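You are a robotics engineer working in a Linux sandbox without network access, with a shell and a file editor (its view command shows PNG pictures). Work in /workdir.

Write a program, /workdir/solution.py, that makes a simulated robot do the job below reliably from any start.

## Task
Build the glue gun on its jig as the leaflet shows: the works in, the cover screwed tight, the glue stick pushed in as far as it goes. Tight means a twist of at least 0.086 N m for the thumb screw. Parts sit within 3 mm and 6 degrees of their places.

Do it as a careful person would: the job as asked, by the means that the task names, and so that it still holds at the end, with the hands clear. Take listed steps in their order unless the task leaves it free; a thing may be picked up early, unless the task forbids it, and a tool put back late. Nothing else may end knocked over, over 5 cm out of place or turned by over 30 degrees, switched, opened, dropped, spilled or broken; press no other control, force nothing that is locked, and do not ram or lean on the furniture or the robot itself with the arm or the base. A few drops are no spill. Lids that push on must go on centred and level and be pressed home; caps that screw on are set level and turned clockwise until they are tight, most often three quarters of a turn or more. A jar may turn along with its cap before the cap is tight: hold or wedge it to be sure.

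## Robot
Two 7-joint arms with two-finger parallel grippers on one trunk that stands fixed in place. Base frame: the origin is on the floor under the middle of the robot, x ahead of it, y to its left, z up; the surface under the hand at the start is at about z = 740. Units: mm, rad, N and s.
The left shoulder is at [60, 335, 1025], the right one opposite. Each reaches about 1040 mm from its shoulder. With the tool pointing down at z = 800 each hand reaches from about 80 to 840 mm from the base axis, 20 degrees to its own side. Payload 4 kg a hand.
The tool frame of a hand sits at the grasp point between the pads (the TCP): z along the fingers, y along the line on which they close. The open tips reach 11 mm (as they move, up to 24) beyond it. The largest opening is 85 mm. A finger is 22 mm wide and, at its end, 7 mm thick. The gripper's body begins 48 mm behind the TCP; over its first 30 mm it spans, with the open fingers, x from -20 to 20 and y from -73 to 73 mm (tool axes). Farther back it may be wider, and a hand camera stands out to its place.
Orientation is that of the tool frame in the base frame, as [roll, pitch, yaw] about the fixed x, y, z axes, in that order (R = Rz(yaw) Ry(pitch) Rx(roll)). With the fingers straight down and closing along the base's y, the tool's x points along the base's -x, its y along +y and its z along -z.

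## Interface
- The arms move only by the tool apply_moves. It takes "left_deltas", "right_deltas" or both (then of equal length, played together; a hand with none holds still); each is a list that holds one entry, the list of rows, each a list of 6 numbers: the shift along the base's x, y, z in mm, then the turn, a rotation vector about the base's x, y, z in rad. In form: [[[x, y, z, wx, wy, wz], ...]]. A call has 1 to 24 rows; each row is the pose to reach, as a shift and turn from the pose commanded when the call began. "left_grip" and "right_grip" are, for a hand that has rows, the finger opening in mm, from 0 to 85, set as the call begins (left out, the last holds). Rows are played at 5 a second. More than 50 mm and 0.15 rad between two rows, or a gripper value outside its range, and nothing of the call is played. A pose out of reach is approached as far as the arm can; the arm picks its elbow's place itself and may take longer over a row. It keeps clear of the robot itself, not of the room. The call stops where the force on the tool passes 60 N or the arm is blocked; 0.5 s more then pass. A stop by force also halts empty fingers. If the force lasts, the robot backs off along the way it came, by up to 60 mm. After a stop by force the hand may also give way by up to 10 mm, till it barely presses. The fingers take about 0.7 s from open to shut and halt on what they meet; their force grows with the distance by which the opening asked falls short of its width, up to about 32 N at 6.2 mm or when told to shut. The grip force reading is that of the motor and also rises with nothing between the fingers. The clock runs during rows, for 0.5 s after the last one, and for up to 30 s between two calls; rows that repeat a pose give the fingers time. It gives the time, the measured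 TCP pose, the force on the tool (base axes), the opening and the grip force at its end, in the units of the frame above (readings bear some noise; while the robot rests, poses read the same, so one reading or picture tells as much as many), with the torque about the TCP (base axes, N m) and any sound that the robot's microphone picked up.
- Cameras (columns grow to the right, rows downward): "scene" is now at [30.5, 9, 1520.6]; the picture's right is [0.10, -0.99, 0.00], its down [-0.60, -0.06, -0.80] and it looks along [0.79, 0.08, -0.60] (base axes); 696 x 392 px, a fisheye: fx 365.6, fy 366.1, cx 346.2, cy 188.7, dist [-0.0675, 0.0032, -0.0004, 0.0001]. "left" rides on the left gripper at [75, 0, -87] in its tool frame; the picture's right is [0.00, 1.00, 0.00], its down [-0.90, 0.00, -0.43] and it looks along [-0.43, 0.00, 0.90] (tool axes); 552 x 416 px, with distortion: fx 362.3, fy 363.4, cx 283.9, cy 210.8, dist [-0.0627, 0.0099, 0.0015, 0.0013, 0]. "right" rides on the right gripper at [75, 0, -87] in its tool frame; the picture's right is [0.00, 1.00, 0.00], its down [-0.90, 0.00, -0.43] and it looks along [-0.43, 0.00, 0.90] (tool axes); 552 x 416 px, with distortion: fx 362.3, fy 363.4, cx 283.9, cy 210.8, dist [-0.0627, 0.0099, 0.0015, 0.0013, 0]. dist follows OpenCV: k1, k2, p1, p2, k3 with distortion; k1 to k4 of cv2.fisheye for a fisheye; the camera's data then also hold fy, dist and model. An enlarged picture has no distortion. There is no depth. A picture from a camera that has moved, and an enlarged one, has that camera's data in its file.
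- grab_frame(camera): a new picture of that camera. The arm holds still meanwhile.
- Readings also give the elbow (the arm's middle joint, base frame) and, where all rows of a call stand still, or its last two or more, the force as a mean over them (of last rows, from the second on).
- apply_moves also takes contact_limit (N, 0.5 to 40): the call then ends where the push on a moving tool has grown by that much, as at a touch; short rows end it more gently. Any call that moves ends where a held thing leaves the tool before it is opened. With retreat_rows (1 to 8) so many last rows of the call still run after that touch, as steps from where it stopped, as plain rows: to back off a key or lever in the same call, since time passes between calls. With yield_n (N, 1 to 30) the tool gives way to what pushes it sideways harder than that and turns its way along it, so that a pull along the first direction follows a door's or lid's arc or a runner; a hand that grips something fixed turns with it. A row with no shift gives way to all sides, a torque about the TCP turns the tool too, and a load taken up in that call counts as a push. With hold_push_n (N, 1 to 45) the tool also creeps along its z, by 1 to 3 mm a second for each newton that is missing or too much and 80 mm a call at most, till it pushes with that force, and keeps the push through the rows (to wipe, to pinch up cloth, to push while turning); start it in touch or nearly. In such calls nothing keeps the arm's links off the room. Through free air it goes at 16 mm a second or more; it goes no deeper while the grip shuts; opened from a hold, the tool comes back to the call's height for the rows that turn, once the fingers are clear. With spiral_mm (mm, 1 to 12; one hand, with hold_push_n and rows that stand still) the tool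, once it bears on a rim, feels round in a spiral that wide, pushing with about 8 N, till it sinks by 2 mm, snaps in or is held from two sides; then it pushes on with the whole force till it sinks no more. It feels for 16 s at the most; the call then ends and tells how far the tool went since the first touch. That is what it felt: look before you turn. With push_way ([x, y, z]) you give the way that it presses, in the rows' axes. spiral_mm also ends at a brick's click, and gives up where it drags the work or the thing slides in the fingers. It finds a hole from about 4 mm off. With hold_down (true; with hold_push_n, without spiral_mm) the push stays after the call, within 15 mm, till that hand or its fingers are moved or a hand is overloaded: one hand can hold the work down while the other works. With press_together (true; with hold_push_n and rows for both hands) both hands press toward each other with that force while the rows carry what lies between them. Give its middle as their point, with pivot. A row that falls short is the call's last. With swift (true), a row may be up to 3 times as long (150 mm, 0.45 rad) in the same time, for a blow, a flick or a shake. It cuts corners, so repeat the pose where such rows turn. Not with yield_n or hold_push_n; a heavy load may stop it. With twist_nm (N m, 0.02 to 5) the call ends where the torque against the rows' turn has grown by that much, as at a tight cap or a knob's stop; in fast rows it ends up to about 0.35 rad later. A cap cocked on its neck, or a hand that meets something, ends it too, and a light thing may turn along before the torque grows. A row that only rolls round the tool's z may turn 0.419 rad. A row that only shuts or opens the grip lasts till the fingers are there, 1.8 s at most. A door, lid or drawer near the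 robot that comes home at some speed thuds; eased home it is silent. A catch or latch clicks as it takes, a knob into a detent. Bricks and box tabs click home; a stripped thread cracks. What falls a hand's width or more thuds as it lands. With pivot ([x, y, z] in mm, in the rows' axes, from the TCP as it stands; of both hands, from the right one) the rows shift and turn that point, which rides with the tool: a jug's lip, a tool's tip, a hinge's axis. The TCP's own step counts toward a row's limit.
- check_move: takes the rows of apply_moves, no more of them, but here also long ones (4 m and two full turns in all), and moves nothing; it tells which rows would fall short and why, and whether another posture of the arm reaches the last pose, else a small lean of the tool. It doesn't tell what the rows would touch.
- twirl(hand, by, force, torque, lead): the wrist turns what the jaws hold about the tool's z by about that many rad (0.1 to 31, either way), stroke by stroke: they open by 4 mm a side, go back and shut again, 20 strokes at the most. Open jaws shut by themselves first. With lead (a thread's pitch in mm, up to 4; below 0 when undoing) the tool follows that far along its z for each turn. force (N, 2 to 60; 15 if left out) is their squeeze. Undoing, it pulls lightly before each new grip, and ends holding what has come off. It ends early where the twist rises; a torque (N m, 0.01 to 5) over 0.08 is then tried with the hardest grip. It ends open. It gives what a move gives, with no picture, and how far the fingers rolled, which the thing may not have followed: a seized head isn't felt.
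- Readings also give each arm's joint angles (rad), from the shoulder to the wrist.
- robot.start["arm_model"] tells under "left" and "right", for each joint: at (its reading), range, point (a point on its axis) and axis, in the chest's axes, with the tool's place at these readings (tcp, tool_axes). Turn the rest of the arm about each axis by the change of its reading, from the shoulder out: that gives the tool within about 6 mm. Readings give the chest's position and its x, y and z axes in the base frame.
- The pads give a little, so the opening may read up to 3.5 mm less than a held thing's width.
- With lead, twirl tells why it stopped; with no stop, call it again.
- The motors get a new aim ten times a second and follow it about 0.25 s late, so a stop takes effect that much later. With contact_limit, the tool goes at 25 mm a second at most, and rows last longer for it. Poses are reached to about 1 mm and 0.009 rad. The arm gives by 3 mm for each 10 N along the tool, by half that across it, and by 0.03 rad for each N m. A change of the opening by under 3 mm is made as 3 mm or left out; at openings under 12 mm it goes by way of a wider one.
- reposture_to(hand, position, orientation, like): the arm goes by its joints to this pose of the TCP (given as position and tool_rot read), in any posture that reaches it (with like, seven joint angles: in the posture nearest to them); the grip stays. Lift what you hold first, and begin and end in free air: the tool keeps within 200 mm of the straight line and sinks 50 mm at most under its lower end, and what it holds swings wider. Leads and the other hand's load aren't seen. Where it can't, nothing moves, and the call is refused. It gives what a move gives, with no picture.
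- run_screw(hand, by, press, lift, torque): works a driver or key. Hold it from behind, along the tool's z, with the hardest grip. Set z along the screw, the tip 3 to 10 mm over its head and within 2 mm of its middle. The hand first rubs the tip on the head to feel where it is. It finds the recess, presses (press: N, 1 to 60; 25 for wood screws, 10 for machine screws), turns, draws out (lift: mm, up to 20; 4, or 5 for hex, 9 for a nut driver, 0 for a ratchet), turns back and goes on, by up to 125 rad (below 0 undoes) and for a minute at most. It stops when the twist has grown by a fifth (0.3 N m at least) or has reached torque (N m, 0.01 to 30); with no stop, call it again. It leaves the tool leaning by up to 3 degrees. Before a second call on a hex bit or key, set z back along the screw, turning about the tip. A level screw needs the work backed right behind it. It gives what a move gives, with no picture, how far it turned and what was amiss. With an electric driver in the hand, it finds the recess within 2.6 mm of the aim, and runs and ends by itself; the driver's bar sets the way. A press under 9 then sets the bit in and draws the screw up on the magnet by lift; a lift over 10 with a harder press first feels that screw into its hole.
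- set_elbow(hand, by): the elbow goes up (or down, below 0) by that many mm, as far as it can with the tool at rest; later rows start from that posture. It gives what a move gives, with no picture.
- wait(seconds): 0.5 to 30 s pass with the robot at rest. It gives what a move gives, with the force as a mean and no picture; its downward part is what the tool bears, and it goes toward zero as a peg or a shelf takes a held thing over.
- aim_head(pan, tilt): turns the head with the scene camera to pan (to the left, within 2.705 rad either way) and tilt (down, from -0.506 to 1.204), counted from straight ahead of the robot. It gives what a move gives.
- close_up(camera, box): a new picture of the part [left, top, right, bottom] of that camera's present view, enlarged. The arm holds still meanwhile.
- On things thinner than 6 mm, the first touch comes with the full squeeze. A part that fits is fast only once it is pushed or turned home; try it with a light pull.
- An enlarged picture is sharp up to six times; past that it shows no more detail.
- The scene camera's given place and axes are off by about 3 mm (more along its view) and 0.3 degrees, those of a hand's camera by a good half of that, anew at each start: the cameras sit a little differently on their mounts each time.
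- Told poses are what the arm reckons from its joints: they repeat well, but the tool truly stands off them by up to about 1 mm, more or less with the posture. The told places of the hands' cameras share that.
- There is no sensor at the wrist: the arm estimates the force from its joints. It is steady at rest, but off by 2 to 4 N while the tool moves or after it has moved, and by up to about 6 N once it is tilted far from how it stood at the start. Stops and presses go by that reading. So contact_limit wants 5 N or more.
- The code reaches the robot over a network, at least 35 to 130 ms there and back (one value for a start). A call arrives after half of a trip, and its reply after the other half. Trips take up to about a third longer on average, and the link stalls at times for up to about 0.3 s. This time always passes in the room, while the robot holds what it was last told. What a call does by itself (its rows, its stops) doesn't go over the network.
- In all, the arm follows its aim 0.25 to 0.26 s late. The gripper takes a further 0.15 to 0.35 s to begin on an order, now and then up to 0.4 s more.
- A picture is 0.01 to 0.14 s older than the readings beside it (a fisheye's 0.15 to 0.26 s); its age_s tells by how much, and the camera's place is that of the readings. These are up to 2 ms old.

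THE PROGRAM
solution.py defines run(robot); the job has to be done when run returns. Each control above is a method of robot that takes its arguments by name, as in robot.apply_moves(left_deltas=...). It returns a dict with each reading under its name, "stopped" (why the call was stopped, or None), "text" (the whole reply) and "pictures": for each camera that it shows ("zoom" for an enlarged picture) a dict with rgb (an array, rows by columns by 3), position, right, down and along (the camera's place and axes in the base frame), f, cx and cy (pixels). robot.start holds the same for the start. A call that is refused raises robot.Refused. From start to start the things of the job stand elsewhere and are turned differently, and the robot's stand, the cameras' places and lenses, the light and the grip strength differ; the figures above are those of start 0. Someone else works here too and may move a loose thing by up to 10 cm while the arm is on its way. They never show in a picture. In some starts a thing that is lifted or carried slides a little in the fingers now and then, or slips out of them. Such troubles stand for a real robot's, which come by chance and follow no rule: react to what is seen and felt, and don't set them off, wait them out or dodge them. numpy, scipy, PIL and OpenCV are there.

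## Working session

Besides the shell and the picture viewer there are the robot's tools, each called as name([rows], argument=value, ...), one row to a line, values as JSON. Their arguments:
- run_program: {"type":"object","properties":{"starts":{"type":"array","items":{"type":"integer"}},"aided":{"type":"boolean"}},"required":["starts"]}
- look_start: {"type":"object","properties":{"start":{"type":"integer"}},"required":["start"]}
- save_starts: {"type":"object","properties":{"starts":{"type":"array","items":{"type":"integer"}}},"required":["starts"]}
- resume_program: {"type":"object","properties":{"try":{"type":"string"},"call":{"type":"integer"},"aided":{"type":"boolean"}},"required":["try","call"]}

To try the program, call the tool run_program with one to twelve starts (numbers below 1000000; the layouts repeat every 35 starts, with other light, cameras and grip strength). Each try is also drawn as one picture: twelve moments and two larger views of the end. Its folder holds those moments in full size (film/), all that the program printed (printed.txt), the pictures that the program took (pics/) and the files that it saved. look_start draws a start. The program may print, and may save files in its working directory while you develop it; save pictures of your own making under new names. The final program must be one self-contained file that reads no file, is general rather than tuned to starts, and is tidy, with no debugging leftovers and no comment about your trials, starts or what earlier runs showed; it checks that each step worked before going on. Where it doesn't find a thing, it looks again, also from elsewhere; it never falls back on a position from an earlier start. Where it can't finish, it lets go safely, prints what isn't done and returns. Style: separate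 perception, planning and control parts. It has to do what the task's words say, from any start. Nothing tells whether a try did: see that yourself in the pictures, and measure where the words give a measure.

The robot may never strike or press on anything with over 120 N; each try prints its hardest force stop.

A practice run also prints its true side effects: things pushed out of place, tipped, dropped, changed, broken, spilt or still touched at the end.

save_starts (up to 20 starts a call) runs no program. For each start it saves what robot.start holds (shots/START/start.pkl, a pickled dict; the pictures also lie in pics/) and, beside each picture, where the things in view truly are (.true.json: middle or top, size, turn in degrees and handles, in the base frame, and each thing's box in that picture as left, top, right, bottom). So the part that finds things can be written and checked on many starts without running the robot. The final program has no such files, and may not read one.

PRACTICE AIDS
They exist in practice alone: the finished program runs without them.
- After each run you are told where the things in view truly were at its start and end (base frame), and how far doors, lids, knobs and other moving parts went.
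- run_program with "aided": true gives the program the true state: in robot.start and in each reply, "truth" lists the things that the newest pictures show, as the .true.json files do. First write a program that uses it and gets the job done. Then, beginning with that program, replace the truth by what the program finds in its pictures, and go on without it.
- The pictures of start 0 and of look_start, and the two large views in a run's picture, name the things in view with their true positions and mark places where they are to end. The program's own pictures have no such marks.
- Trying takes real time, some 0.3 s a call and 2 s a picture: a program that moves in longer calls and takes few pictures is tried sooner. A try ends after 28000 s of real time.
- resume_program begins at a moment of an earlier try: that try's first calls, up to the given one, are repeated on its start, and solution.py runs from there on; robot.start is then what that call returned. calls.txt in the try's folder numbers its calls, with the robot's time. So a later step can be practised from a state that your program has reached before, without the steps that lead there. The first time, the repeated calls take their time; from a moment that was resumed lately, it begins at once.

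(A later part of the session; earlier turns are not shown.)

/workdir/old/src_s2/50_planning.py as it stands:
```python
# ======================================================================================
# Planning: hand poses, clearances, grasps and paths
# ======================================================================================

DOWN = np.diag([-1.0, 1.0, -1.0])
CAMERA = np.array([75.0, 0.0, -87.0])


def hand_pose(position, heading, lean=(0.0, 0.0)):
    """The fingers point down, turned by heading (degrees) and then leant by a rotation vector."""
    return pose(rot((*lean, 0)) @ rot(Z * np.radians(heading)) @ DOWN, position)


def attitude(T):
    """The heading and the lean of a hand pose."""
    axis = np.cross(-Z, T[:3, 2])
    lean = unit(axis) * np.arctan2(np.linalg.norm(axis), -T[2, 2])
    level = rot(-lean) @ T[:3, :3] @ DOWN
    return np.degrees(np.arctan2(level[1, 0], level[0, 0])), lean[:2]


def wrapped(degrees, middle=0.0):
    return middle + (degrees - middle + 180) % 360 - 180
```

```bash
cd /workdir && cat src/30_vision.py src/35_match.py
```

```text
# ======================================================================================
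# Perception: pictures, and fitting models to them
# ======================================================================================

LINEAR = ((np.arange(256) / 255) ** 2.2).astype(np.float32)
NEAR_REACHES = (2, 1.5, 1, 1, 0.6, 0.4, 0.3)
FAR_REACHES = (4, 3, *NEAR_REACHES)


def camera_pose(picture):
    u, _, v = np.linalg.svd(np.array([picture[k] for k in ("right", "down", "along")]).T)
    return pose(u @ v, picture["position"])


def light_of(rgb, gain):
    """The linear light in a picture; where red is clipped, it is guessed from the other two."""
    light = LINEAR[rgb] * np.float32(gain)
    red, green, blue = np.moveaxis(light, -1, 0)
    guess = green * np.clip(green / (blue + 1e-4), 1, 2.2) ** 0.6
    light[..., 0] = np.where(rgb[..., 0] > 250, np.maximum(red, guess), red)
    return light


class View:
    """An enlarged picture, the pose of its camera, and the things that stand in its way."""

    def __init__(self, picture, correction, gain):
        self.pose = correction @ camera_pose(picture)
        self.focal, self.middle = picture["f"], np.array([picture["cx"], picture["cy"]])
        self.light = cv2.GaussianBlur(light_of(picture["rgb"], gain), (0, 0), 0.6)
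        self.size = np.array(self.light.shape[1::-1])
        self.blockers = []

    @property
    def eye(self):
        return self.pose[:3, 3]

    def project(self, points):
        local = (points - self.eye) @ self.pose[:3, :3]
        return self.middle + self.focal * local[..., :2] / np.maximum(local[..., 2:], 1.0)

    def cast(self, place, height):
        """The point at a height that a place in the picture shows."""
        ray = self.pose[:3, :3] @ np.r_[(place - self.middle) / self.focal, 1]
        return self.eye + ray * (height - self.eye[2]) / min(ray[2], -1e-3)

    def pixel(self, point):
        """The size of a pixel at a point, in mm."""
        return np.linalg.norm(point - self.eye) / self.focal

    def off_centre(self, point):
        return abs(self.project(point) / self.size - 0.5).max()

    def frames(self, points):
        place = self.project(points)
        return ((place > 3) & (place < self.size - 4)).all(-1)

    def sees(self, points, others=()):
        seen = self.frames(points)
        for shape, T, margin in (*self.blockers, *others):
            back = inverse(T)
            seen[seen] = ~shape.hides(apply(back, points[seen]), apply(back, self.eye), margin)
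        return seen

    def sample(self, image, points):
        place = self.project(points).astype(np.float32)
        return cv2.remap(image, place[..., 0], place[..., 1], cv2.INTER_LINEAR,
                         borderMode=cv2.BORDER_REPLICATE)


class Trace:
    """The edge points of a shape that a view shows."""

    def __init__(self, view, shape, T, others=()):
        index, points, side, outline = shape.contour(apply(inverse(T), view.eye),
                                                     lambda p: view.frames(apply(T, p)))
        seen = view.sees(apply(T, points), others)
        edge = shape.edge[index[seen]]
        self.view, self.outline, self.owner = view, outline[seen], shape.owner[edge]
        self.points, self.side = apply(T, points[seen]), side[seen] @ T[:3, :3].T
        self.along, self.length = unit(shape.span[edge]) @ T[:3, :3].T, shape.lengths[edge]
        self.pixel = view.pixel(self.points.mean(0) if len(edge) else T[:3, 3])

    def edges(self, reach):
        """Offset (mm, outward) and contrast of the likeliest edge within reach of each point."""
        reach = max(reach, 1.5 * self.pixel)
        step = max(self.pixel / 2, reach / 24)
        count = int(np.ceil(reach / step))
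        offsets = step * np.arange(-count - 6, count + 7)
        line = self.points[:, None] + self.side[:, None] * offsets[:, None]
        profile = np.mean([self.view.sample(self.view.light, line + self.along[:, None] * 2 * k * step)
                           for k in range(-2, 3)], axis=0)
        slope = gaussian_filter1d(profile, 1.6, axis=1, order=1)
        level = gaussian_filter1d(profile, 4.0, axis=1) + 0.004
        sharp = np.linalg.norm(slope, axis=2)[:, 5:-5]
        contrast = 230 * np.linalg.norm(slope * level ** -0.55, axis=2)[:, 6:-6]
        before, here, after = sharp[:, :-2], sharp[:, 1:-1], sharp[:, 2:]
        offsets = offsets[6:-6]
        merit = np.sqrt(contrast) * np.exp(-(offsets / reach) ** 2) * ((here > before) & (here >= after))
        best = np.arange(len(merit)), merit.argmax(1)
        bend = np.minimum(before - 2 * here + after, -1e-9)[best]
        offset = offsets[best[1]] + np.clip((before - after)[best] / bend, -1, 1) * step / 2
        return offset, np.where(merit[best] > 0, contrast[best], 0)


def fit(shapes, T, views, spread, reaches, others=(), slack=0.0, axes=np.eye(3)):
    """Refine the pose T, known to within spread, until the model's edges lie on the pictured ones.

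    shapes is one shape, or one for each view. Each view may be off by slack on its own.
    spread holds three shifts and three turns, along and about the axes.
    """
    shapes = shapes if isinstance(shapes, list) else [shapes] * len(views)
    root = np.kron(np.eye(2), axes) / spread
    prior, start = root @ root.T, T
    own, play = [np.zeros(6) for _ in views], np.repeat([slack, slack / 300], 3) ** 2
    for reach in reaches:
        normal, pull, parts = prior.copy(), prior @ difference(start, T), []
        for shape, view, offset in zip(shapes, views, own):
            trace = Trace(view, shape, nudged(T, offset), others)
            A, b = np.zeros((6, 6)), np.zeros(6)
            if len(trace.points) > 5:
                error, contrast = trace.edges(reach)
                noise = 0.05 + 0.3 * trace.pixel
                weight = np.minimum(contrast / 15, 1) / (1 + (error / max(reach / 3, noise)) ** 2)
                weight *= np.where(trace.outline, 1, 0.4) * np.where(trace.side[:, 2] < -0.2, 0.5, 1)
                J = np.c_[trace.side, np.cross(trace.points - T[:3, 3], trace.side)]
                weighted = J.T * weight / (8 * noise ** 2)
                H = weighted @ J
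                loosen = np.linalg.inv(np.eye(6) + H * play)
                A, b = loosen @ H, loosen @ (weighted @ error + H @ offset)
            normal, pull = normal + A, pull + b
            parts.append((A, b))
        step = np.linalg.solve(normal, pull)
        own = [play * (b - A @ step) for A, b in parts]
        T = nudged(T, step)
    return T




TABLE_TONE = (0.20, 0.36, 0.27)
# The ranges of each colour's redness, yellowness and lightness (logarithms, white-balanced).
COLOURS = {"black": ((-0.3, 0.7), (-0.4, 1.0), (-7.0, -2.9)),
           "red": ((1.5, 6.0), (0.5, 4.0), (-5.0, 0.0)),
           "blue": ((-4.0, -1.1), (-3.5, -1.3), (-4.0, 0.0)),
           "green": ((-6.0, -1.3), (-0.7, 2.5), (-5.0, 0.0)),
           "yellow": ((0.1, 1.0), (1.65, 6.0), (-4.0, 0.0)),
           "brass": ((-0.1, 1.2), (2.2, 6.0), (-4.6, -1.0)),
           "white": ((-0.2, 0.35), (-0.3, 0.8), (-1.8, 1.0)),
           "grey": ((-0.25, 0.4), (-0.3, 0.9), (-3.6, -1.3)),
           "steel": ((-0.25, 0.4), (-0.3, 1.0), (-2.6, 1.0)),
           "slate": ((-0.15, 0.1), (-0.3, 0.05), (-2.5, -1.8)),
           "wood": ((0.27, 0.75), (0.65, 1.45), (-2.2, -0.2)),
           "table": ((-0.9, -0.42), (-0.3, 0.3), (-3.6, -0.6))}
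BACKDROP = ("table", "wood", "slate")


def white_balance(view, spot, extent):
    """The gain that gives its true colour to the bare table around a spot."""
    ticks = np.linspace(-1, 1, 15)
    points = spot + np.stack(np.meshgrid(ticks * extent[0], ticks * extent[1], 0), -1)[:, :, 0]
    return np.array(TABLE_TONE) / np.median(view.sample(view.light, points), axis=(0, 1))


def colour_maps(light):
    """How surely each pixel has each of the colours, from 0 to 1."""
    red, green, blue = np.moveaxis(np.log(light + 0.004), -1, 0)
    traits = red - green, (red + green) / 2 - blue, (red + green + blue) / 3
    fits = {name: np.exp(-sum(((trait - trait.clip(*limits)) / soft) ** 2
                              for trait, limits, soft in zip(traits, ranges, (0.15, 0.25, 0.35))))
            for name, ranges in COLOURS.items()}
    return {name: own / (1 + 2 * sum(fits[other] for other in BACKDROP if other != name))
            for name, own in fits.items()}


def edge_maps(light, directions):
    """How clearly an edge of each direction runs through each pixel."""
    tone = cv2.GaussianBlur((light + 0.004) ** 0.35, (0, 0), 0.6)
    dx, dy = (cv2.Sobel(tone, cv2.CV_32F, i, 1 - i) / 8 for i in (1, 0))
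    maps = []
    for angle in np.arange(directions) * np.pi / directions:
        c, s = np.float32([np.cos(angle), np.sin(angle)])
        edge = np.linalg.norm(c * dx + s * dy, axis=2) - np.linalg.norm(c * dy - s * dx, axis=2)
        edge = np.maximum(edge, 0)
        edge *= edge / (cv2.dilate(edge, np.ones((5, 5))) + 1e-6)
        maps.append(edge / (edge + 0.012))
    return maps


@lru_cache(maxsize=None)
def attitudes(kind, cell, leaning=False):
    """The ways in which a thing may lie, flat or leaning, that differ on a map of that cell size."""
    step, tips = np.clip(np.degrees(2.4 * cell / kind.shape.reach), 3, 15), kind.rests
    if leaning:
        step, rank = 16.0, np.arange(140)
        height, angle = 1 - (2 * rank + 1) / 140, rank * np.pi * (3 - np.sqrt(5))
        ups = np.c_[np.cos(angle), np.sin(angle)] * np.sqrt(1 - height ** 2)[:, None]
        tips = [tipped(np.r_[up, z], Z) for up, z in zip(ups, height)]
    kept, alike = [], np.zeros((0, 16))
    for tip, yaw in itertools.product(tips, np.arange(0, 360, step)):
        T = turn(Z, yaw) @ tip
        if not (alike @ T.ravel() > 2 + 2 * np.cos(np.radians(0.75 * step))).any():
            kept.append(T)
            alike = np.vstack([alike, (T @ kind.symmetries).reshape(-1, 16)])
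    return kept


class Cues:
    """Coarse maps of a view's edges and colours, less the colours that known things explain."""

    DIRECTIONS, BORDER = 8, 40

    def __init__(self, view, spot, cell, known=()):
        self.view, self.cell = view, max(cell, view.pixel(spot))
        size = np.round(view.size * view.pixel(spot) / self.cell).astype(int)
        self.scale = size / view.size
        light = cv2.resize(view.light, tuple(size), interpolation=cv2.INTER_AREA)
        colours, free = colour_maps(light), np.ones(size[::-1], np.float32)
        for shape, T in known:
            patches = [(s.colour, s.corners, s.radius) for s in shape.solids]
            for colour, corners, radius in patches + [("black", m.outline, 0) for m in shape.marks]:
                hull = cv2.convexHull(np.round(self.place(apply(T, corners))).astype(np.int32))
                inside = cv2.fillConvexPoly(np.zeros_like(free), hull, 1)
                cv2.polylines(inside, [hull], True, 1, 1 + int(2 * (radius + 1) / self.cell))
                if colour not in BACKDROP:
                    free *= 1 - inside * np.minimum(4 * colours[colour], 1)
        self.colours = {name: colour * free for name, colour in colours.items()}
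        self.maps = np.pad(edge_maps(light, self.DIRECTIONS) + list(self.colours.values()),
                           ((0, 0), (self.BORDER,) * 2, (self.BORDER,) * 2))

    def place(self, points):
        return (self.view.project(points) + 0.5) * self.scale - 0.5

    def layer(self, colour):
        return self.DIRECTIONS + list(COLOURS).index(colour)

    def spots(self, kind, floor):
        """Points where the colours suit a thing, the best first."""
        shape, response = kind.shape, 0.0
        sigma = shape.reach / 2.5 / self.cell
        for colour, area in shape.areas.items():
            near, far = (gaussian_filter(self.colours[colour], sigma * k, truncate=3)
                         for k in (1, 2.5))
            expected = min(area / (2 * np.pi * (sigma * self.cell) ** 2), 1) / 3
            response += np.clip((near - far) / expected, -1, 1) + 0.1 * near
        y, x = np.nonzero((response == maximum_filter(response, int(2 * sigma) | 1)) & (response > 0.2))
        height = floor + min(shape.centre[2] - shape.bottom(np.eye(4)), 12)
        return [(response[j, i], self.view.cast((np.array([i, j]) + 0.5) / self.scale - 0.5, height))
                for i, j in zip(x, y)]

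    def moves(self, point, shifts):
        """By how many cells the shifts move a point."""
        moves = np.round(self.place(point + shifts) - self.place(point))
        return moves.clip(-self.BORDER, self.BORDER).astype(int)

    def votes(self, shape, T, others=(), low=(0, 0), size=(1, 1)):
        """How well the shape at T matches, for a window of moves that begins at low."""
        trace = Trace(self.view, shape, T, others)
        places = self.place(trace.points)
        dx, dy = (self.place(trace.points + trace.along) - places).T
        lengths, rim = np.hypot(dx, dy) * trace.length * self.cell, trace.outline
        slopes = np.round(np.arctan2(dx, -dy) / np.pi * self.DIRECTIONS).astype(int) % self.DIRECTIONS
        tints = np.array([self.layer(s.colour) for s in shape.solids])[trace.owner[rim]]
        aside = (self.place(trace.points + trace.side * 1.5 * self.cell) - places)[rim]
        places = np.vstack([places, places[rim] - aside, places[rim] + aside])
        edges = np.where(rim, 1, 0.5) * lengths
        weights = np.r_[edges, 0.6 * lengths[rim], -0.3 * lengths[rim]].astype(np.float32)
        windows = sliding_window_view(self.maps, tuple(size[::-1]), axis=(1, 2))
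        corners = np.round(places).astype(int) + low + self.BORDER
        x, y = np.clip(corners, 0, np.array(windows.shape[2:0:-1]) - 1).T
        total = np.tensordot(weights, windows[np.r_[slopes, tints, tints], y, x], 1)
        return total - 0.3 * edges.sum() - 0.15 * lengths[rim].sum()


def match(kind, cues, spot, span, floors, turned, others=()):
    """Scored poses of a thing within span of a spot, its lowest point at one of the floors."""
    shape, cell, floor = kind.shape, cues[0].cell, np.mean(floors)
    ticks = np.arange(-span, span + cell / 2, cell)
    shifts = np.stack(np.meshgrid(ticks, ticks, np.subtract(floors, floor)), -1).reshape(-1, 3)
    windows = []
    for moves in (c.moves(spot, shifts) for c in cues):
        low, size = moves.min(0), np.ptp(moves, axis=0) + 1
        windows.append((low, size, (moves - low) @ (1, size[0])))
    found, best = [], []
    for T in turned:
        T = kind.resting(moved(T, spot - apply(T, shape.centre)), floor)
        votes = sum(c.votes(shape, T, others, low, size).take(index)
                    for c, (low, size, index) in zip(cues, windows))
        found.append((votes.max(), moved(T, shifts[votes.argmax()])))
    for score, T in sorted(found, key=lambda item: -item[0]):
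        if len(best) < 4 and all(gap(kind.nearest(T, other), other)[1] > 25 for _, other in best):
            best.append((score, T))
    return best


def refine(kind, T, views, span, degrees, rise, others=()):
    """Measure a thing that has shifted by up to span, and turned a little, from the pose T."""
    shape, centre = kind.shape, apply(T, kind.shape.centre)
    cell = np.clip(shape.reach / 90, 0.8, 1.5)
    count = int(np.radians(degrees) * shape.reach / (2 * cell) + 0.5)
    turned = [turn(Z, degrees * i / max(count, 1)) @ T for i in range(-count, count + 1)]
    cues = [Cues(view, centre, cell) for view in views]
    T = match(kind, cues, centre, span, [shape.bottom(T)], turned, others)[0][1]
    spread = (2, 2, rise, 1e-3, 1e-3, 3 / shape.reach)
    return fit(shape, T, views, spread, (3, *NEAR_REACHES), others, 0.3 * (len(views) - 1))


def evidence(shape, T, views, others=()):
    """The share of a shape's edges that the views show, and the length (mm) by which they win."""
    shown = length = 0.0
    for view in views:
        trace = Trace(view, shape, T, others)
        if len(trace.points) > 5:
            slack = 0.25 + 0.6 * trace.pixel
            error, contrast = trace.edges(2 * slack)
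            weights = np.where(trace.outline, 1, 0.5) * trace.length
            shown += weights @ (contrast / (contrast + 4) * np.exp(-(error / slack) ** 2 / 2))
            length += weights.sum()
    return shown / max(length, 1.0), shown - 0.3 * length


def mount_error(widths, views):
    """How a hand camera sits off its told place, from views of the pads in the tool's frame."""
    shapes, results = [pad_shape(width) for width in widths], []
    for guess in itertools.product((-2.5, 2.5), (-4, 0, 4), (-2.5, 2.5)):
        T = fit(shapes, shift(*guess), views, [3] * 3 + [0.002] * 3, (4, 3, 2, 2, 1.5, 1, 1, 0.5))
        results.append((sum(evidence(s, T, [view])[0] for s, view in zip(shapes, views)), T))
    share, T = max(results, key=lambda result: result[0])
    T = fit(shapes, shift(*T[:3, 3]), views, [3] * 3 + [0.002] * 3, (1, 0.5, 0.5, 0.3, 0.3))
    return inverse(T), share / len(views)
```

```bash
cd /workdir && cat src/40_survey.py
```

```text
# ======================================================================================
# Perception: where the things are
# ======================================================================================


class Thing:
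    """One of the things of the job, and the pose in which it was last seen."""

    def __init__(self, name, kind):
        self.name, self.kind, self.shape = name, kind, kind.shape
        self.pose, self.placed = None, False
        self.misses = []

    @property
    def centre(self):
        return apply(self.pose, self.shape.centre)

    def overlaps(self, shape, T):
        """Whether a good part of the shape at T lies inside this thing."""
        core = apply(inverse(self.pose) @ T, 0.6 * shape.points[::5] + 0.4 * shape.solids[0].centre)
        return (np.min([s.distance(core) for s in self.shape.solids], axis=0) < 1).mean() > 0.25


class World:
    def __init__(self):
        self.things = {name: Thing(name, KINDS[name]) for name in KINDS if name != "screw"}
        self.screws = [Thing(f"screw {i + 1}", KINDS["screw"]) for i in range(len(BOSSES))]
        self.things.update({screw.name: screw for screw in self.screws})
        self.clutter = []

    def __getitem__(self, name):
        return self.things[name]

    def known(self, *left_out):
        return [t for t in self.things.values() if t.pose is not None and t not in left_out]

    def bodies(self, *left_out):
        return [(t.shape, t.pose) for t in self.known(*left_out)] + self.clutter

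    def near(self, point, radius, *left_out):
        return [t for t in self.known(*left_out)
                if np.linalg.norm(apply(t.pose, t.shape.points) - point, axis=1).min() < radius]

    def move(self, thing, T):
        """Note a new pose of a thing; the housing and what is fitted to it move as one."""
        change = T @ inverse(thing.pose)
        together = [t for t in self.known() if t.placed]
        for t in together if thing.placed else [thing]:
            t.pose = change @ t.pose

    def blockers(self, thing, point):
        """What may hide a thing that lies at the point; whatever it stands on is trimmed a little."""
        return [(t.shape, t.pose, -1.0 if t.name in FIXTURES else 0.0)
                for t in self.near(point, thing.shape.reach + 25, thing)]


class Relief:
    """How high things reach above each spot of the table, with a margin around them."""

    CORNER, CELL, CELLS = np.array([200, -650]), 0.5, (1400, 2600)

    def __init__(self, bodies, margin):
        solids = [(apply(T, s.corners), s.radius + margin) for shape, T in bodies for s in shape.solids
                  if shape is not KINDS["leaflet"].shape]
        ring = circle((0, 0, 0), Z, 2, 12)[:, :2]
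        self.heights = np.full(self.CELLS[::-1], TABLE + margin, np.float32)
        for corners, radius in sorted(solids, key=lambda solid: solid[0][:, 2].max() + solid[1]):
            grown = (corners[:, None, :2] + ring * radius).reshape(-1, 2)
            hull = cv2.convexHull(np.round((grown - self.CORNER) / self.CELL).astype(np.int32))
            cv2.fillConvexPoly(self.heights, hull, corners[:, 2].max() + radius)

    @classmethod
    def cells(cls, points):
        x, y = (np.clip((points[..., i] - cls.CORNER[i]) / cls.CELL + 0.5, 0, cls.CELLS[i] - 1)
                .astype(np.int32) for i in (0, 1))
        return y * cls.CELLS[0] + x

    def under(self, points):
        return self.heights.take(self.cells(points))

    def settled(self, kind, T, eye):
        """The pose at which a thing that looks like T from the eye lies on something."""
        ray = apply(T, kind.shape.centre) - eye
        for floor in (COVER_TOP + JIG_TOP, *FLOORS):
            T = moved(T, ray * (floor - kind.shape.base(T)) / ray[2])
            if (self.under(apply(T, kind.shape.points)) > floor - 2).mean() > 0.12:
                break
        return T


def in_reach(point):
    return 280 < point[0] < 900 and abs(point[1]) < 620


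def find_large(thing, floor, rivals, world, wide, look, spots=None):
    """Find a large thing in the wide picture, apart from its rivals, and measure it enlarged."""
    kind, span = thing.kind, 160 if spots else 40
    spots = spots or [spot for _, spot in wide.spots(kind, floor) if in_reach(spot)]
    found = [(score, T) for spot in spots
             for score, T in match(kind, [wide], spot, span, [floor], attitudes(kind, wide.cell))
             if all(np.linalg.norm(apply(T, kind.shape.centre) - t.centre) > 90 for t in rivals)]
    thing.pose, least = None, 0.0
    for score, T in sorted(found, key=lambda item: -item[0])[:2]:
        if score > 0.6 * max(item[0] for item in found):
            centre = apply(T, kind.shape.centre)
            view, others = look(centre, 1.15 * kind.shape.reach), world.blockers(thing, centre)
            T = refine(kind, T, [view], 12, 3, 4, others)
            length = evidence(kind.shape, T, [view], others)[1]
            if length > least:
                ray = centre - view.eye
                thing.pose, least = moved(T, ray * (floor - kind.shape.bottom(T)) / ray[2]), length


def find_fixtures(world, wide, look):
    """Find the housing on its jig, the cover, the boards and the leaflet."""
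    cues = Cues(wide, wide.cast(wide.middle, TABLE), 4.0)
    for name, floor, rival in (("housing", JIG_TOP, "cover"), ("cover", BOARD_TOP, "housing"),
                               ("right board", TABLE, "left board"),
                               ("left board", TABLE, "right board")):
        if world[name].pose is None:
            rivals = [t for t in world.known() if t.name == rival]
            find_large(world[name], floor, rivals, world, cues, look)
    gun = world["jig"].pose = world["housing"].pose
    if gun is not None and world["leaflet"].pose is None:
        find_large(world["leaflet"], TABLE, [], world, cues, look, [gun[:3, 3] + (200, 0, 100)])


def find_clutter(world, wide):
    """Mounds that stand for the large things on the table that are no part of the job."""
    cell, mounds = 5.0, []
    points = np.stack(np.meshgrid(np.arange(330, 950, cell), np.arange(-700, 700, cell), TABLE), -1)[:, :, 0]
    covered = colour_maps(wide.sample(wide.light, points))["table"] < 0.3
    known = [(t.shape, t.pose, 8.0) for t in world.known()]
    covered &= wide.sees(points.reshape(-1, 3), known).reshape(covered.shape)
    depth = cell * cv2.distanceTransform(covered.astype(np.uint8), cv2.DIST_L2, 5)
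    for least, rim, height in ((35, 35, 50), (45, 20, 125)):
        count, labels = cv2.connectedComponents((depth > least).astype(np.uint8))
        for k in range(1, count):
            grown = (points[labels == k][:, None] + circle((0, 0, 0), Z, 2 * rim, 8)).reshape(-1, 3)[:, :2]
            mound = prism(grown[ConvexHull(grown).vertices], TABLE, TABLE + height, "table")
            mounds.append((Shape([mound], (), 1000), np.eye(4)))
    return mounds


def find_parts(world, parts, views):
    """Find the parts anywhere in the views, by their colours and then by their edges."""
    kinds, others = {part.kind for part in parts}, world.known(*parts)
    bodies, found = world.bodies(*parts), []
    relief = Relief(bodies, 0.0)
    hiding = [(t.shape, t.pose, -1.0) for t in others if t.name in ("leaflet", "cover", "housing")]
    cues = [Cues(view, view.cast(view.size / 2, BOARD_TOP), 1.2, bodies) for view in views]
    for kind in kinds:
        wanted = [part for part in parts if part.kind is kind]
        misses = [miss for part in wanted for miss in part.misses]
        spots = [(response, spot, c) for c in cues for response, spot in c.spots(kind, BOARD_TOP)
                 if in_reach(spot) and relief.under(spot) < CRUISE - 25 and c.view is min(views, key=lambda v: v.off_centre(spot))]
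        for _, spot, c in sorted(spots, key=lambda item: -item[0])[:4 + 3 * len(wanted)]:
            span = 8 + 0.5 * kind.shape.reach
            for _, T in match(kind, [c], spot, span, [BOARD_TOP], attitudes(kind, c.cell))[:2]:
                T = relief.settled(kind, T, c.view.eye)
                T = fit(kind.shape, T, [c.view], (2, 2, 0.01, 1e-4, 1e-4, 0.1), (2, 1.5, 1, 1))
                if all(np.linalg.norm(apply(T, kind.shape.centre) - miss) > 12 for miss in misses):
                    found.append((c.votes(kind.shape, T, hiding).item(), kind, T))
    missing = list(parts)
    for score, kind, T in sorted(found, key=lambda item: -item[0]):
        part = next((part for part in missing if part.kind is kind), None)
        taken = any(p.overlaps(kind.shape, T) for p in others if p.name not in FIXTURES)
        if part and score > 0.5 * kind.shape.reach and not taken:
            part.pose, part.score = T, score
            missing.remove(part)
            others.append(part)
    find_parts.found = found
    return missing


def colour_share(shape, T, cues, others):
    """The share of a shape's outline that has its colour on the inside."""
    shares = []
    for c in cues:
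        trace = Trace(c.view, shape, T, others)
        inside = np.round(c.place(trace.points - 1.5 * trace.side)).astype(int) + c.BORDER
        tints = np.array([c.layer(s.colour) for s in shape.solids])[trace.owner]
        shares.extend(c.maps[tints, inside[:, 1], inside[:, 0]][trace.outline])
    return np.mean(shares) if shares else 0.0


def measure_part(world, part, views):
    """The pose of a part that lies near its last one, however it is turned; None if it is gone."""
    kind, shape, spot = part.kind, part.shape, part.centre
    around, others = world.near(spot, 70, part), world.blockers(part, spot)
    known = [(t.shape, t.pose) for t in around if t.placed or t.name in FIXTURES]
    span, bottom, results = 13 + shape.reach / 5, shape.bottom(part.pose), []
    reaches = FAR_REACHES if shape.reach > 25 else NEAR_REACHES
    for leaning in (False, True):
        cell = np.clip(shape.reach / 24, 0.8, 1.6) * (1.5 if leaning else 1)
        cues = [Cues(view, spot, cell, known) for view in views]
        floors = np.arange(max(TABLE - 3, bottom - 0.8 * span), bottom + 0.8 * span, cell)
        found = match(kind, cues, spot, span, floors, attitudes(kind, cell, leaning),
                      () if leaning else others)
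        for _, T in found:
            T = fit(shape, T, views, (3, 3, 3, 0.15, 0.15, 0.15), reaches, others, 0.4)
            results.append((*evidence(shape, T, views, others), T))
        share, _, T = max(results, key=lambda result: result[1])
        if share > 0.6 or shape.reach > 60:
            break
        spot, span, bottom = apply(found[0][1], shape.centre), 9, shape.bottom(found[0][1])
    colour = colour_share(shape, T, cues, others)
    part.quality = share, colour, leaning
    taken = any(t.overlaps(shape, T) for t in around if t.name not in FIXTURES)
    there = share > 0.3 and colour > 0.25 and share + colour > 0.85 and not taken
    return kind.rolled(T) if there else None


def lying_flat(kind, T):
    """The pose near T in which the part lies flat on one of the floors, if there is one."""
    ups = np.array([(T @ S)[:3, :3] @ rest[2, :3] for S in kind.symmetries for rest in kind.rests])
    up, centre = ups[ups[:, 2].argmax()], apply(T, kind.shape.centre)
    T = shift(*centre) @ tipped(up, Z) @ shift(*-centre) @ T
    drop = min(np.subtract(FLOORS, kind.shape.base(T)), key=abs)
    level = up[2] > np.cos(max(0.035, 1.3 / kind.shape.reach))
    return moved(T, drop * Z) if level and abs(drop) < 2.6 else None


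def remeasure_around(world, part, views):
    """Correct the poses of the loose things near a part from views of it."""
    for thing in world.near(part.centre, part.shape.reach + 30, part):
        if not thing.placed and thing.name not in ("jig", "housing", "leaflet"):
            others = world.blockers(thing, part.centre)
            T = fit(thing.shape, thing.pose, views, (2, 2, 0.5, 0.002, 0.002, 2 / thing.shape.reach),
                    FAR_REACHES, others, 0.4)
            share, length = evidence(thing.shape, T, views, others)
            if share > 0.45 and length > max(15, evidence(thing.shape, thing.pose, views, others)[1]):
                thing.pose = T


def measure_held(part, hand, view):
    """The pose of a part that the hand holds; it may have slid between the pads."""
    shape, pads = part.shape, apply(hand, (0, 0, tip_depth(0) - 6))
    lever = max(shape.reach / 20, 1)

    def attempt(T, spread):
        T = fit(shape, T, [view], spread, NEAR_REACHES, axes=hand[:3, :3])
        return *evidence(shape, T, [view]), T

    loose = (3, 0.8, 3, 0.02 / lever, 0.15 / lever, 0.03)
    firm = attempt(part.pose, (0.8, 0.8, 0.4, 0.02 / lever, 0.03 / lever, 0.03))
    slid = [attempt(firm[2], loose)]
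    if slid[0][0] < 0.55:
        upright = unit(np.cross(hand[:3, 1], pads - view.eye))
        for distance, angle in itertools.product((-9, -6, -3, 0, 3, 6, 9), (-18, 0, 18)):
            swung = shift(*pads) @ turn(hand[:3, 1], angle / lever) @ shift(*-pads) @ part.pose
            slid.append(attempt(moved(swung, distance * upright), loose))
    slid = max(slid, key=lambda result: result[1])
    part.quality = firm[:2], slid[:2]
    return slid[2] if slid[0] > 0.4 and slid[1] > 1.2 * firm[1] + 4 else firm[2]


def remeasure_anchor(world, anchor, point, views):
    """Correct the pose of the housing, the cover or a board from views of the place at a point."""
    others = [(t.shape, t.pose, 0.5) for t in world.near(point, 110, anchor)
              if t.name not in FIXTURES and t.shape.bottom(t.pose) > anchor.shape.bottom(anchor.pose)]
    T = fit(anchor.shape, anchor.pose, views, (1, 1, 0.3, 0.001, 0.001, 0.01), NEAR_REACHES, others,
            0.4 * (len(views) - 1))
    if evidence(anchor.shape, T, views, others)[0] < 0.55:
        found = refine(anchor.kind, anchor.pose, views, 4, 1, 0.3, others)
        T = max(T, found, key=lambda P: evidence(anchor.shape, P, views, others)[1])
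    anchor.quality = evidence(anchor.shape, T, views, others)
    if anchor.quality[0] > 0.3:
        world.move(anchor, moved(levelled(T), Z * (anchor.pose[2, 3] - T[2, 3])))


def knurl_phase(view, top):
    """How the 18 lobes of a screw's head stand, as a complex number; top is its upper middle."""
    angle = np.linspace(0, 2 * np.pi, 360, endpoint=False)
    ring = np.c_[np.cos(angle), np.sin(angle), 0 * angle]
    points = np.array([top + radius * ring - depth * Z
                       for radius, depth in ((7.2, 0), (7.6, 0.4), (7.9, 1), (7.9, 3), (7.9, 5))])
    tone = np.log(view.sample(view.light, points) + 0.01)
    tone -= gaussian_filter1d(tone, 12, axis=1, mode="wrap")
    return np.einsum("rac,a->rc", tone, np.exp(18j * angle)).ravel() / len(angle)
```

```bash
cd /workdir && cat src/50_planning.py src/60_control.py
```

```text
# ======================================================================================
# Planning: postures, clearances, grasps, transfers and routes
# ======================================================================================

DOWN = np.diag([-1.0, 1.0, -1.0])
CAMERA = np.array([75.0, 0.0, -87.0])
SIGNS = {"left": 1, "right": -1}
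UPPER_ARM, FOREARM, WRIST, LONGEST = 420.8, 314.4, 309.5, 722.0
CRUISE = 812.0


def hand_pose(position, heading, lean=(0.0, 0.0)):
    """The fingers point down, turned by heading (degrees) and then leant by a rotation vector."""
    return pose(rot((*lean, 0)) @ rot(Z * np.radians(heading)) @ DOWN, position)


def attitude(T):
    """The heading and the lean of a hand pose."""
    lean = rot_vector(tipped(-Z, T[:3, 2])[:3, :3])
    level = rot(-lean) @ T[:3, :3] @ DOWN
    return np.degrees(np.arctan2(level[1, 0], level[0, 0])), lean[:2]


def arm_line(side, poses):
    """The vectors from the shoulder to the wrist."""
    return poses[..., :3, 3] - WRIST * poses[..., :3, 2] - (60, 330 * SIGNS[side], 1025)


def posture(side, poses):
    """The arm's stretch and the wrist's roll, bend and twist (degrees) at hand poses."""
    line = arm_line(side, poses)
    stretch, ahead = np.linalg.norm(line, axis=-1, keepdims=True), unit(line)
    up = unit(Z - ahead * ahead[..., 2:])
    swivel = np.radians(25)
    aside = np.cos(swivel) * up + np.sin(swivel) * SIGNS[side] * np.cross(up, ahead)
    along = (UPPER_ARM ** 2 - FOREARM ** 2 + stretch ** 2) / (2 * stretch)
    forearm = unit(line - along * ahead - np.sqrt(np.maximum(UPPER_ARM ** 2 - along ** 2, 1)) * aside)
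    x, y, z = np.einsum("...ij,...i->j...", poses[..., :3, :3], forearm)
    hinges = unit(np.cross(aside, ahead)) * unit(np.cross(forearm, poses[..., :3, 2]))
    angles = np.arctan2(y, x), np.arccos(z.clip(-1, 1)), np.arccos(hinges.sum(-1).clip(-1, 1))
    return stretch[..., 0], *np.degrees(angles)


def strain(side, poses):
    """What it costs the arm to hold the hand poses: infinite beyond its range."""
    stretch, roll, bend, twist = posture(side, poses)
    cost = 0.0
    for value, easy, limit in ((stretch, 690, LONGEST), (-stretch, -380, -280), (abs(roll), 135, 163),
                               (bend, 95, 108), (-bend, -40, -25), (twist, 85, 115)):
        share = np.maximum(value - easy, 0) / (limit - easy)
        cost = cost + np.where(share > 1, np.inf, 3 * share ** 2)
    return cost


def skin(boxes, spacing, length):
    """Points on the front of boxes and on the foremost length of their sides."""
    points = []
    for xs, ys, zs in boxes:
        zs = max(zs[0], zs[1] - length), zs[1]
        ticks = [np.linspace(a, b, int(np.ceil((b - a) / spacing)) + 1) for a, b in (xs, ys, zs)]
        x, y, z = np.meshgrid(*ticks)
        outer = np.isin(x, xs) | (z == zs[1]) | (np.isin(y, ys) & (z == zs[0]))
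        points.append(np.c_[x[outer], y[outer], z[outer]])
    return np.vstack(points)


@lru_cache(maxsize=None)
def hand_skin(width, opening):
    """Points on the finger tips, and on the rest of the hand."""
    boxes = finger_boxes(width, opening)
    return (np.vstack([skin(boxes[:2], 2.8, 14), skin(boxes[2:6], 4.0, 8)]),
            np.vstack([skin(boxes[6:], 14, 14), skin(BODY_BOXES[:3], 24, 48),
                       skin(BODY_BOXES[3:], 55, 110)]))


class Ground:
    """What the hands must keep clear of: reliefs with several safety margins, and the leaflet."""

    def __init__(self, bodies, leaflet):
        self.sheet = None if leaflet is None else leaflet @ turn(Y, LEAFLET_LEAN) @ shift(-4)
        self.reliefs = [Relief(bodies, margin) for margin in (0.3, 1.5, 4.0, 8.0)]

    def leeway(self, points):
        """How far the last axis of points stays in front of the leaflet."""
        if self.sheet is None:
            return np.full(points.shape[:-2], np.inf)
        return ((self.sheet[:3, 3] - points) @ self.sheet[:3, 0]).min(-1)

    def headroom(self, points):
        """How far the last axis of points stays above the height for travel."""
        return (points[..., 2] - np.maximum(CRUISE, self.reliefs[-1].under(points) + 8)).min(-1)

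    def cramp(self, poses, width, opening):
        """What it costs that the hand comes near things: infinite where it would touch them."""
        cost = np.zeros(len(poses))
        for outline, prices in zip(hand_skin(width, opening),
                                   ((np.inf, 3.0, 0.8, 0.2), (np.inf, np.inf, 6.0, 2.0))):
            for first in range(0, len(poses), 1000):
                points = apply_all(poses[first:first + 1000], outline)
                cells, part = Relief.cells(points), cost[first:first + 1000]
                for relief, price in zip(self.reliefs, prices):
                    part[(points[..., 2] < relief.heights.take(cells)).any(1)] += price
                leeway = self.leeway(points)
                part += np.where(leeway < 6, np.inf, np.interp(leeway, (6, 22), (4, 0)))
        return cost


def backed(poses, distance):
    """Hand poses drawn back as steeply as can be without moving across the pads."""
    pads = poses[..., :3, 1]
    result = poses.copy()
    result[..., :3, 3] += distance * unit(Z - pads * pads[..., 2:])
    return result


Grasps = namedtuple("Grasps", "poses widths costs")


@lru_cache(maxsize=None)
def grasps_of(kind):
    """The hand poses, in a part's frame, that hold it; those on a small patch cost more."""
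    poses, widths, costs = [], [], []
    ticks = np.array(list(itertools.product(np.linspace(-1, 1, 13), [0], np.linspace(-1, 1, 13))))
    for grip, angle in itertools.product(kind.grips, range(0, 360, 5)):
        frame = grip.frame @ turn(Y, angle)
        patch = apply(turn(Y, -angle), ticks * (grip.patch[0], 0, grip.patch[1]))
        body = apply(inverse(frame), kind.shape.points)
        wide = body[abs(body[:, 1]) > grip.width / 2 + 0.5]
        for bite, aside in itertools.product((3, 4.5, 6, 8, 11, 14), (0, 3.5, -3.5, 7, -7, 10, -10)):
            tip = patch[:, 2].min() + bite
            held = patch[(patch[:, 2] <= tip) & (abs(patch[:, 0] - aside) <= 11)]
            if len(held) < 12 or tip - held[:, 2].min() < 2.5 or tip - body[:, 2].min() > 55:
                continue
            if ((wide[:, 2] < tip + 0.8) & (abs(wide[:, 0] - aside) < 11.8)).any():
                continue
            spread = np.linalg.norm(held.std(0))
            inset = min(tip - held[:, 2].mean(), 11 - abs(held[:, 0].mean() - aside))
            for flip in (0, 180):
                poses.append(frame @ shift(aside, 0, tip - tip_depth(grip.width)) @ turn(Z, flip))
                widths.append(grip.width)
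                costs.append((3 / spread) ** 2 + (2.5 / inset) ** 2 + abs(aside) / 14)
    poses = np.array(poses)
    fingerprint = (kind.symmetries[:, None] @ poses * np.log(np.arange(2, 18)).reshape(4, 4))
    distinct = np.unique(fingerprint.sum((2, 3)).min(0).round(5), return_index=True)[1]
    return Grasps(poses[distinct], np.array(widths)[distinct], np.array(costs)[distinct])


def pick_opening(width):
    return max(width + 7, 14.0)


def release_opening(width):
    return max(width + 4, 12.5)


def holding_costs(kind, stations, ground, final, shunned):
    """The cost, by arm, symmetry and grasp, of holding a part at all of the stations."""
    grasps = grasps_of(kind)
    total = np.zeros((len(SIGNS), len(kind.symmetries), len(grasps.poses)), np.float32)
    for T in stations:
        poses = (T @ kind.symmetries)[:, None] @ grasps.poses
        tilt = np.degrees(np.arccos(np.clip(-poses[..., 2, 2], -1, 1)))
        slant = np.degrees(np.arcsin(np.clip(abs(poses[..., 2, 1]), 0, 1)))
        total += np.where((tilt < 57) & (slant < 46),
                          (tilt / (22 if final else 40)) ** 2 + (slant / 18) ** 2, np.inf)
        for side, costs in zip(SIGNS, total):
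            left = np.isfinite(costs)
            costs[left] += strain(side, shift(z=20) @ poses[left])
            for failed in shunned[side]:
                costs[(abs(poses - failed) < np.c_[np.full((4, 3), 0.3), [25] * 4]).all((2, 3))] += 12
        for width in np.unique(grasps.widths):
            left = np.isfinite(total).any(0) & (grasps.widths == width)
            opening = release_opening(width) if final else pick_opening(width)
            total[:, left] += ground.cramp(poses[left], width, opening)
            left &= np.isfinite(total).any(0) & (slant > 8)
            total[:, left] += ground.cramp(backed(poses[left], 8), width, opening) / 2
    return total


# A place is a list of poses that a held part must reach, and the thing that they are tied to.
Place = namedtuple("Place", "poses anchor")
# The part lies at start; the hand holds it by grasp (in its frame) and takes it to end.
Transfer = namedtuple("Transfer", "side width grasp start end anchor final cost")


def plan_transfer(kind, T, goal, stages, ground, busy_side, shunned):
    """The first move on the best way to a goal, which may lead over stages for a new grip."""
    grasps, detour = grasps_of(kind), 9.0
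    take = holding_costs(kind, [T], ground, False, shunned)
    first = take.min(1) + grasps.costs + np.array([[1.0 * (side != busy_side)] for side in SIGNS])
    places, tables, onward = [goal], [holding_costs(kind, goal.poses, ground, True, shunned)], [0.0]
    if (first + tables[0].min(1)).min() > 1.6 * detour:
        places += stages
        tables += [holding_costs(kind, stage.poses, ground, False, shunned) for stage in stages]
        held = np.array([table.min(1) for table in tables])
        steps = np.array([(held + grasps.costs + row).min((1, 2)) for row in held]) + detour
        onward = np.r_[0, np.full(len(stages), np.inf)]
        for _ in range(4):
            onward = np.minimum(onward, (steps + onward).min(1))
    totals = np.array([first + table.min(1) + rest for table, rest in zip(tables, onward)])
    if not np.isfinite(totals.min()):
        return None
    end, arm, g = np.unravel_index(totals.argmin(), totals.shape)
    return Transfer(list(SIGNS)[arm], grasps.widths[g], grasps.poses[g],
                    T @ kind.symmetries[take[arm, :, g].argmin()],
                    places[end].poses[0] @ kind.symmetries[tables[end][arm, :, g].argmin()],
                    places[end].anchor, end == 0, totals.min())


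def free_spot(world, part):
    """A bare spot of the table that both hands reach."""
    spots = np.array(list(itertools.product((350, 390, 430), range(-200, 201, 50), [TABLE])))
    taken = np.vstack([apply(T, shape.points) for shape, T in world.bodies(part)])
    room = np.linalg.norm(spots[:, None, :2] - taken[:, :2], axis=2).min(1)
    aside = np.linalg.norm(spots[:, :2] - (430, 0), axis=1)
    return spots[np.argmax(np.minimum(room, 60 + part.shape.reach) - 0.2 * aside)]


def stages_for(world, part):
    """Places at which a part can be set down and gripped anew."""
    kind, spot, poses = part.kind, free_spot(world, part), []
    for rest, yaw in itertools.product(kind.rests, range(0, 360, 45)):
        T = shift(*spot) @ turn(Z, yaw) @ rest @ shift(*-kind.shape.centre)
        T = kind.resting(T, TABLE)
        if kind.shape.base(T) < TABLE + 3 and all(gap(kind.nearest(T, P), P)[1] > 5 for P in poses):
            poses.append(T)
    stages = [Place([T], None) for T in poses]
    if kind.name == "screw":
        board = world["right board"]
        holes = [board.pose @ shift(x, y, RACK_TOP + 4.5) for x, y in RACK_HOLES]
        stages += [Place([T], board) for T in holes if not world.near(T[:3, 3] + 8 * Z, 12, board)]
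    return stages


def plan_press(point, ground, busy_side):
    """The arm and the hand pose with which the shut finger tips reach a point from above."""
    pads = pad_shape(0).corners
    options = []
    for side in SIGNS:
        poses = []
        for heading, tilt in itertools.product(range(0, 360, 10), (0, 12, -12, 24, -24)):
            T = hand_pose((0, 0, 0), heading) @ turn(Y, tilt)
            tips = apply(T, pads)
            poses.append(moved(T, point - tips[tips[:, 2] < tips[:, 2].min() + 0.01].mean(0)))
        poses = np.array(poses)
        cost = strain(side, poses) + ground.cramp(poses, 0, 0) + 40 * (1 + poses[:, 2, 2])
        options.append((cost.min() + 2 * (side != busy_side), side, poses[cost.argmin()]))
    return min(options, key=lambda option: option[0])[1:]


# The hand turns a screw about its upright axis through sweep degrees, beginning at the pose first.
Strokes = namedtuple("Strokes", "side first sweep tilt")


def plan_strokes(point, ground, busy_side):
    """The best way to turn the head of the screw that sits in the cover at a point."""
    pads, step, best, most = pad_shape(16).corners, 5, None, 0.0
    for side, tilt in itertools.product(SIGNS, (0, 10, -10, 19, -19, 28, -28, 36, -36)):
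        T = hand_pose((0, 0, 0), 0) @ turn(Y, tilt)
        T = moved(T, -apply(T, (-4 * np.sign(tilt), 0, tip_depth(16) - 5)))
        T = moved(T, Z * (2 - apply(T, pads)[:, 2].min()))
        poses = np.array([shift(*point) @ turn(Z, -angle) @ T for angle in range(0, 360, step)])
        cost = np.tile(strain(side, poses) + np.where(ground.cramp(poses, 16, 25) < 12, 0, np.inf), 2)
        for count in range(7, 36):
            worst = sliding_window_view(cost, count).max(1)
            sweep = step * (count - 1)
            merit = (sweep / (sweep + 90) * (1 if tilt else 1.5)
                     / (1 + worst.min() / 8 + abs(tilt) / 100 + 0.1 * (side != busy_side)))
            if merit > most:
                best, most = Strokes(side, poses[worst.argmin() % len(poses)], sweep, tilt), merit
    return best


def plan_view(side, start, point, distance, eyes, ground):
    """A hand pose near start that shows the point from another side than the earlier eyes do."""
    outward = np.cross(unit(arm_line(side, hand_pose(point, 0)) * (1, 1, 0)), Z)[:2]
    poses = []
    for heading, lean, angle in itertools.product(range(0, 360, 15), np.radians([-15, 0, 15, 30]),
                                                  np.radians([18, 28, 38])):
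        T = hand_pose((0, 0, 0), heading, lean * outward)
        sight = CAMERA + distance * np.array([-np.sin(angle), 0, np.cos(angle)])
        poses.append(moved(T, point - apply(T, sight)))
    poses = np.array(poses)
    rays = unit(poses[:, :3, :3] @ CAMERA + poses[:, :3, 3] - point)
    points = apply_all(poses, np.vstack(hand_skin(85, 85)))
    cost = strain(side, poses) + ((np.degrees(np.arccos(rays[:, 2])) - 30) / 12) ** 2
    cost += abs(posture(side, poses)[1] - posture(side, start)[1]) / 90 + 8 * (1 + poses[:, 2, 2])
    for eye in eyes:
        apart = np.degrees(np.arccos(np.clip(rays @ unit(eye - point), -1, 1)))
        cost += (np.maximum(42 - apart, 0) / 10) ** 2
    cost[(ground.headroom(points) < -6) | (ground.leeway(points) < 20)] = np.inf
    return poses[cost.argmin()], cost.min()


def line(start, goal, step):
    """Evenly spaced poses on the straight way to the goal."""
    way = difference(goal, start)
    count = int(np.ceil(max(np.linalg.norm(way[:3]) / step, np.linalg.norm(way[3:]) / 0.135, 0.1)))
    return [nudged(start, way * (i + 1) / count) for i in range(count)]


def swing(side, roll, start, goal):
    """Poses from start to goal, turning whichever way keeps the wrist's roll in its range."""
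    ends = [np.r_[T[:3, 3], np.hstack(attitude(T))] for T in (start, goal)]
    options = []
    for extra in (0, 360, -360):
        change = ends[1] - ends[0]
        change[3] = wrapped(change[3]) + extra
        angle = abs(np.radians(change[3])) + np.linalg.norm(change[4:])
        count = int(np.ceil(max(np.linalg.norm(change[:3]) / 42, angle / 0.13, 0.1)))
        states = ends[0] + change * np.linspace(0, 1, count + 1)[:, None]
        poses = np.array([hand_pose(s[:3], s[3], s[4:]) for s in states])
        rolls = np.unwrap(np.r_[roll, posture(side, poses)[1]], period=360)
        options.append((max(abs(rolls[-1]), 180) + 0.1 * abs(change[3]), poses))
    return min(options, key=lambda option: option[0])[1]


def plan_route(side, roll, start, goal, outline, ground):
    """Poses that lead up, across and down; outline has points of the hand and of its load."""
    def cleared(T):
        T = moved(T, Z * max(0, -ground.headroom(apply(T, outline))))
        T = moved(T, -X * max(0, 15 - ground.leeway(apply(T, outline))))
        reach = arm_line(side, T)
        return moved(T, -unit(reach * (1, 1, 0)) * max(0, np.linalg.norm(reach) - LONGEST))

    corners = [start, *map(cleared, swing(side, roll, cleared(start), cleared(goal))), goal]
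    return [T for A, B in zip(corners, corners[1:]) if max(gap(A, B)) > 1e-3
            for T in line(A, B, 48)] + [goal]
# ======================================================================================
# Control: the cameras and the arms
# ======================================================================================


class Camera:
    def __init__(self, robot, name):
        self.robot, self.name = robot, name
        self.lens = robot.start["pictures"][name]
        self.size = np.array(self.lens["rgb"].shape[1::-1])
        self.correction, self.gain = np.eye(4), np.ones(3)

    def pixel_of(self, point, T):
        """Where a point lies in the plain picture when the camera stands at T, and its scale."""
        lens, local = self.lens, apply(inverse(T), point)
        ray = local[:2] / max(local[2], 1.0)
        radius = np.linalg.norm(ray) + 1e-9
        if lens["model"] == "fisheye":
            angle = np.arctan(radius)
            ray *= angle / radius * np.polyval([*lens["dist"][::-1], 1], angle ** 2)
        else:
            ray *= np.polyval([*lens["dist"][1::-1], 1], min(radius, 1) ** 2)
        place = ray * (lens["f"], lens["fy"]) + (lens["cx"], lens["cy"])
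        return place, lens["f"] / np.linalg.norm(local)

    def close_up(self, centre, radius, T, aspect):
        place, scale = self.pixel_of(centre, T)
        half = np.minimum(max(34, radius * scale) * np.array([aspect, 1]), self.size / 2 - 1)
        place = np.clip(place, half, self.size - 1 - half)
        frame = [int(value) for value in np.r_[place - half, place + half].round()]
        return self.robot.close_up(camera=self.name, box=frame)["pictures"]["zoom"]


class Head(Camera):
    def __init__(self, robot):
        super().__init__(robot, "scene")
        robot.aim_head(pan=0.0, tilt=0.85)
        self.pose = camera_pose(robot.grab_frame(camera="scene")["pictures"]["scene"])
        spot = np.array([400, 0, TABLE])
        self.gain = white_balance(self.look(spot, 400), spot, (50, 300))

    def look(self, centre, radius):
        return View(self.close_up(centre, radius, self.pose, 1.0), self.correction, self.gain)


class Arm(Camera):
    """An arm with its gripper and camera. aim is the pose that the robot was last told."""

    def __init__(self, robot, side):
        super().__init__(robot, side)
        self.side = side
        self.read(robot.start)
        self.aim, self.samples = self.pose, 6
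        self.mount = inverse(self.pose) @ camera_pose(self.lens)
        self.home = hand_pose((380, 430 * SIGNS[side], 1040), 65 * SIGNS[side])
        self.load = np.zeros((0, 3))
        self.height_errors = [0.5]

    def read(self, reply):
        turned = Rotation.from_euler("xyz", reply[self.side + "_tool_rot"]).as_matrix()
        self.pose = pose(turned, reply[self.side + "_position"])
        self.width = reply[self.side + "_width"]
        self.force = np.array(reply[self.side + "_wrist_force"])
        self.roll = -SIGNS[self.side] * np.degrees(reply[self.side + "_joint angles"][6])
        return reply["stopped"]

    def play(self, rows, grip=None, **options):
        options[self.side + "_deltas"] = [np.asarray(rows, float).tolist()]
        if grip is not None:
            options[self.side + "_grip"] = float(min(grip, 85))
        return self.read(self.robot.apply_moves(**options))

    def follow(self, poses, grip=None, free=False, **options):
        """Pass through the poses; returns why the robot stopped short, if it did."""
        for first in range(0, len(poses), 22):
            part, before = poses[first:first + 22], self.aim
            stopped = self.play([difference(T, before) for T in part], grip, **options)
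            self.aim = part[-1]
            distance, angle = gap(self.pose, self.aim)
            if stopped and "row's line" in stopped:
                passed = [T for A, B in zip([before, *part], part) for T in line(A, B, 0.1)]
                self.aim = min(passed, key=lambda T: np.hypot(*gap(T, self.pose)))
                self.samples = min(self.samples, 4)
            elif stopped or max(distance, 2 * angle) > (4 if free else 10):
                self.aim, self.samples = self.pose, 1
            elif free and part[-1] is poses[-1]:
                self.samples = min(self.samples + 1, 12)
                self.aim = nudged(self.aim, difference(self.pose, self.aim) / self.samples)
            if stopped:
                return stopped
        return None

    def move(self, goal, step=20.0, **options):
        """Go straight to the goal."""
        return self.follow(line(self.aim, goal, step) + [goal], **options)

    def touch(self, goal, force, step=3.0):
        """Go straight towards the goal until something pushes back; returns whether it did."""
        return bool(self.follow(line(self.aim, goal, step), contact_limit=force))

    def travel(self, goal, ground, grip=None):
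        """Go to the goal over everything on the table; returns whether the hand got there."""
        for _ in range(2):
            outline = np.vstack([*hand_skin(0, 85), self.load])
            route = plan_route(self.side, self.roll, self.aim, goal, outline, ground)
            if self.follow(route, grip, free=True):
                return False
            distance, angle = gap(self.pose, goal)
            if distance < 4 and angle < 2:
                return True
        return False

    def jaws(self, width):
        self.play([np.zeros(6)], width)
        return self.width

    def look(self, centre, radius):
        picture = self.close_up(centre, radius, self.pose @ self.mount, self.size[0] / self.size[1])
        view = View(picture, self.pose @ self.correction @ inverse(self.pose), self.gain)
        view.blockers = [(finger_shape(round(self.width)), self.pose, 0.5)]
        return view

    def calibrate(self):
        """Learn the camera's colour cast and its true place; returns how well that went."""
        spot = np.r_[self.pose[:2, 3], TABLE]
        self.gain = self.gain * white_balance(self.look(spot, 80), spot, (50, 50))
        self.correction, views, widths = np.eye(4), [], []
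        for width in (44, 22):
            widths.append(self.jaws(width))
            view = self.look(apply(self.pose, 12 * Z), width / 2 + 8)
            view.pose, view.blockers = inverse(self.pose) @ view.pose, []
            views.append(view)
        self.correction, share = mount_error(widths, views)
        return share
```

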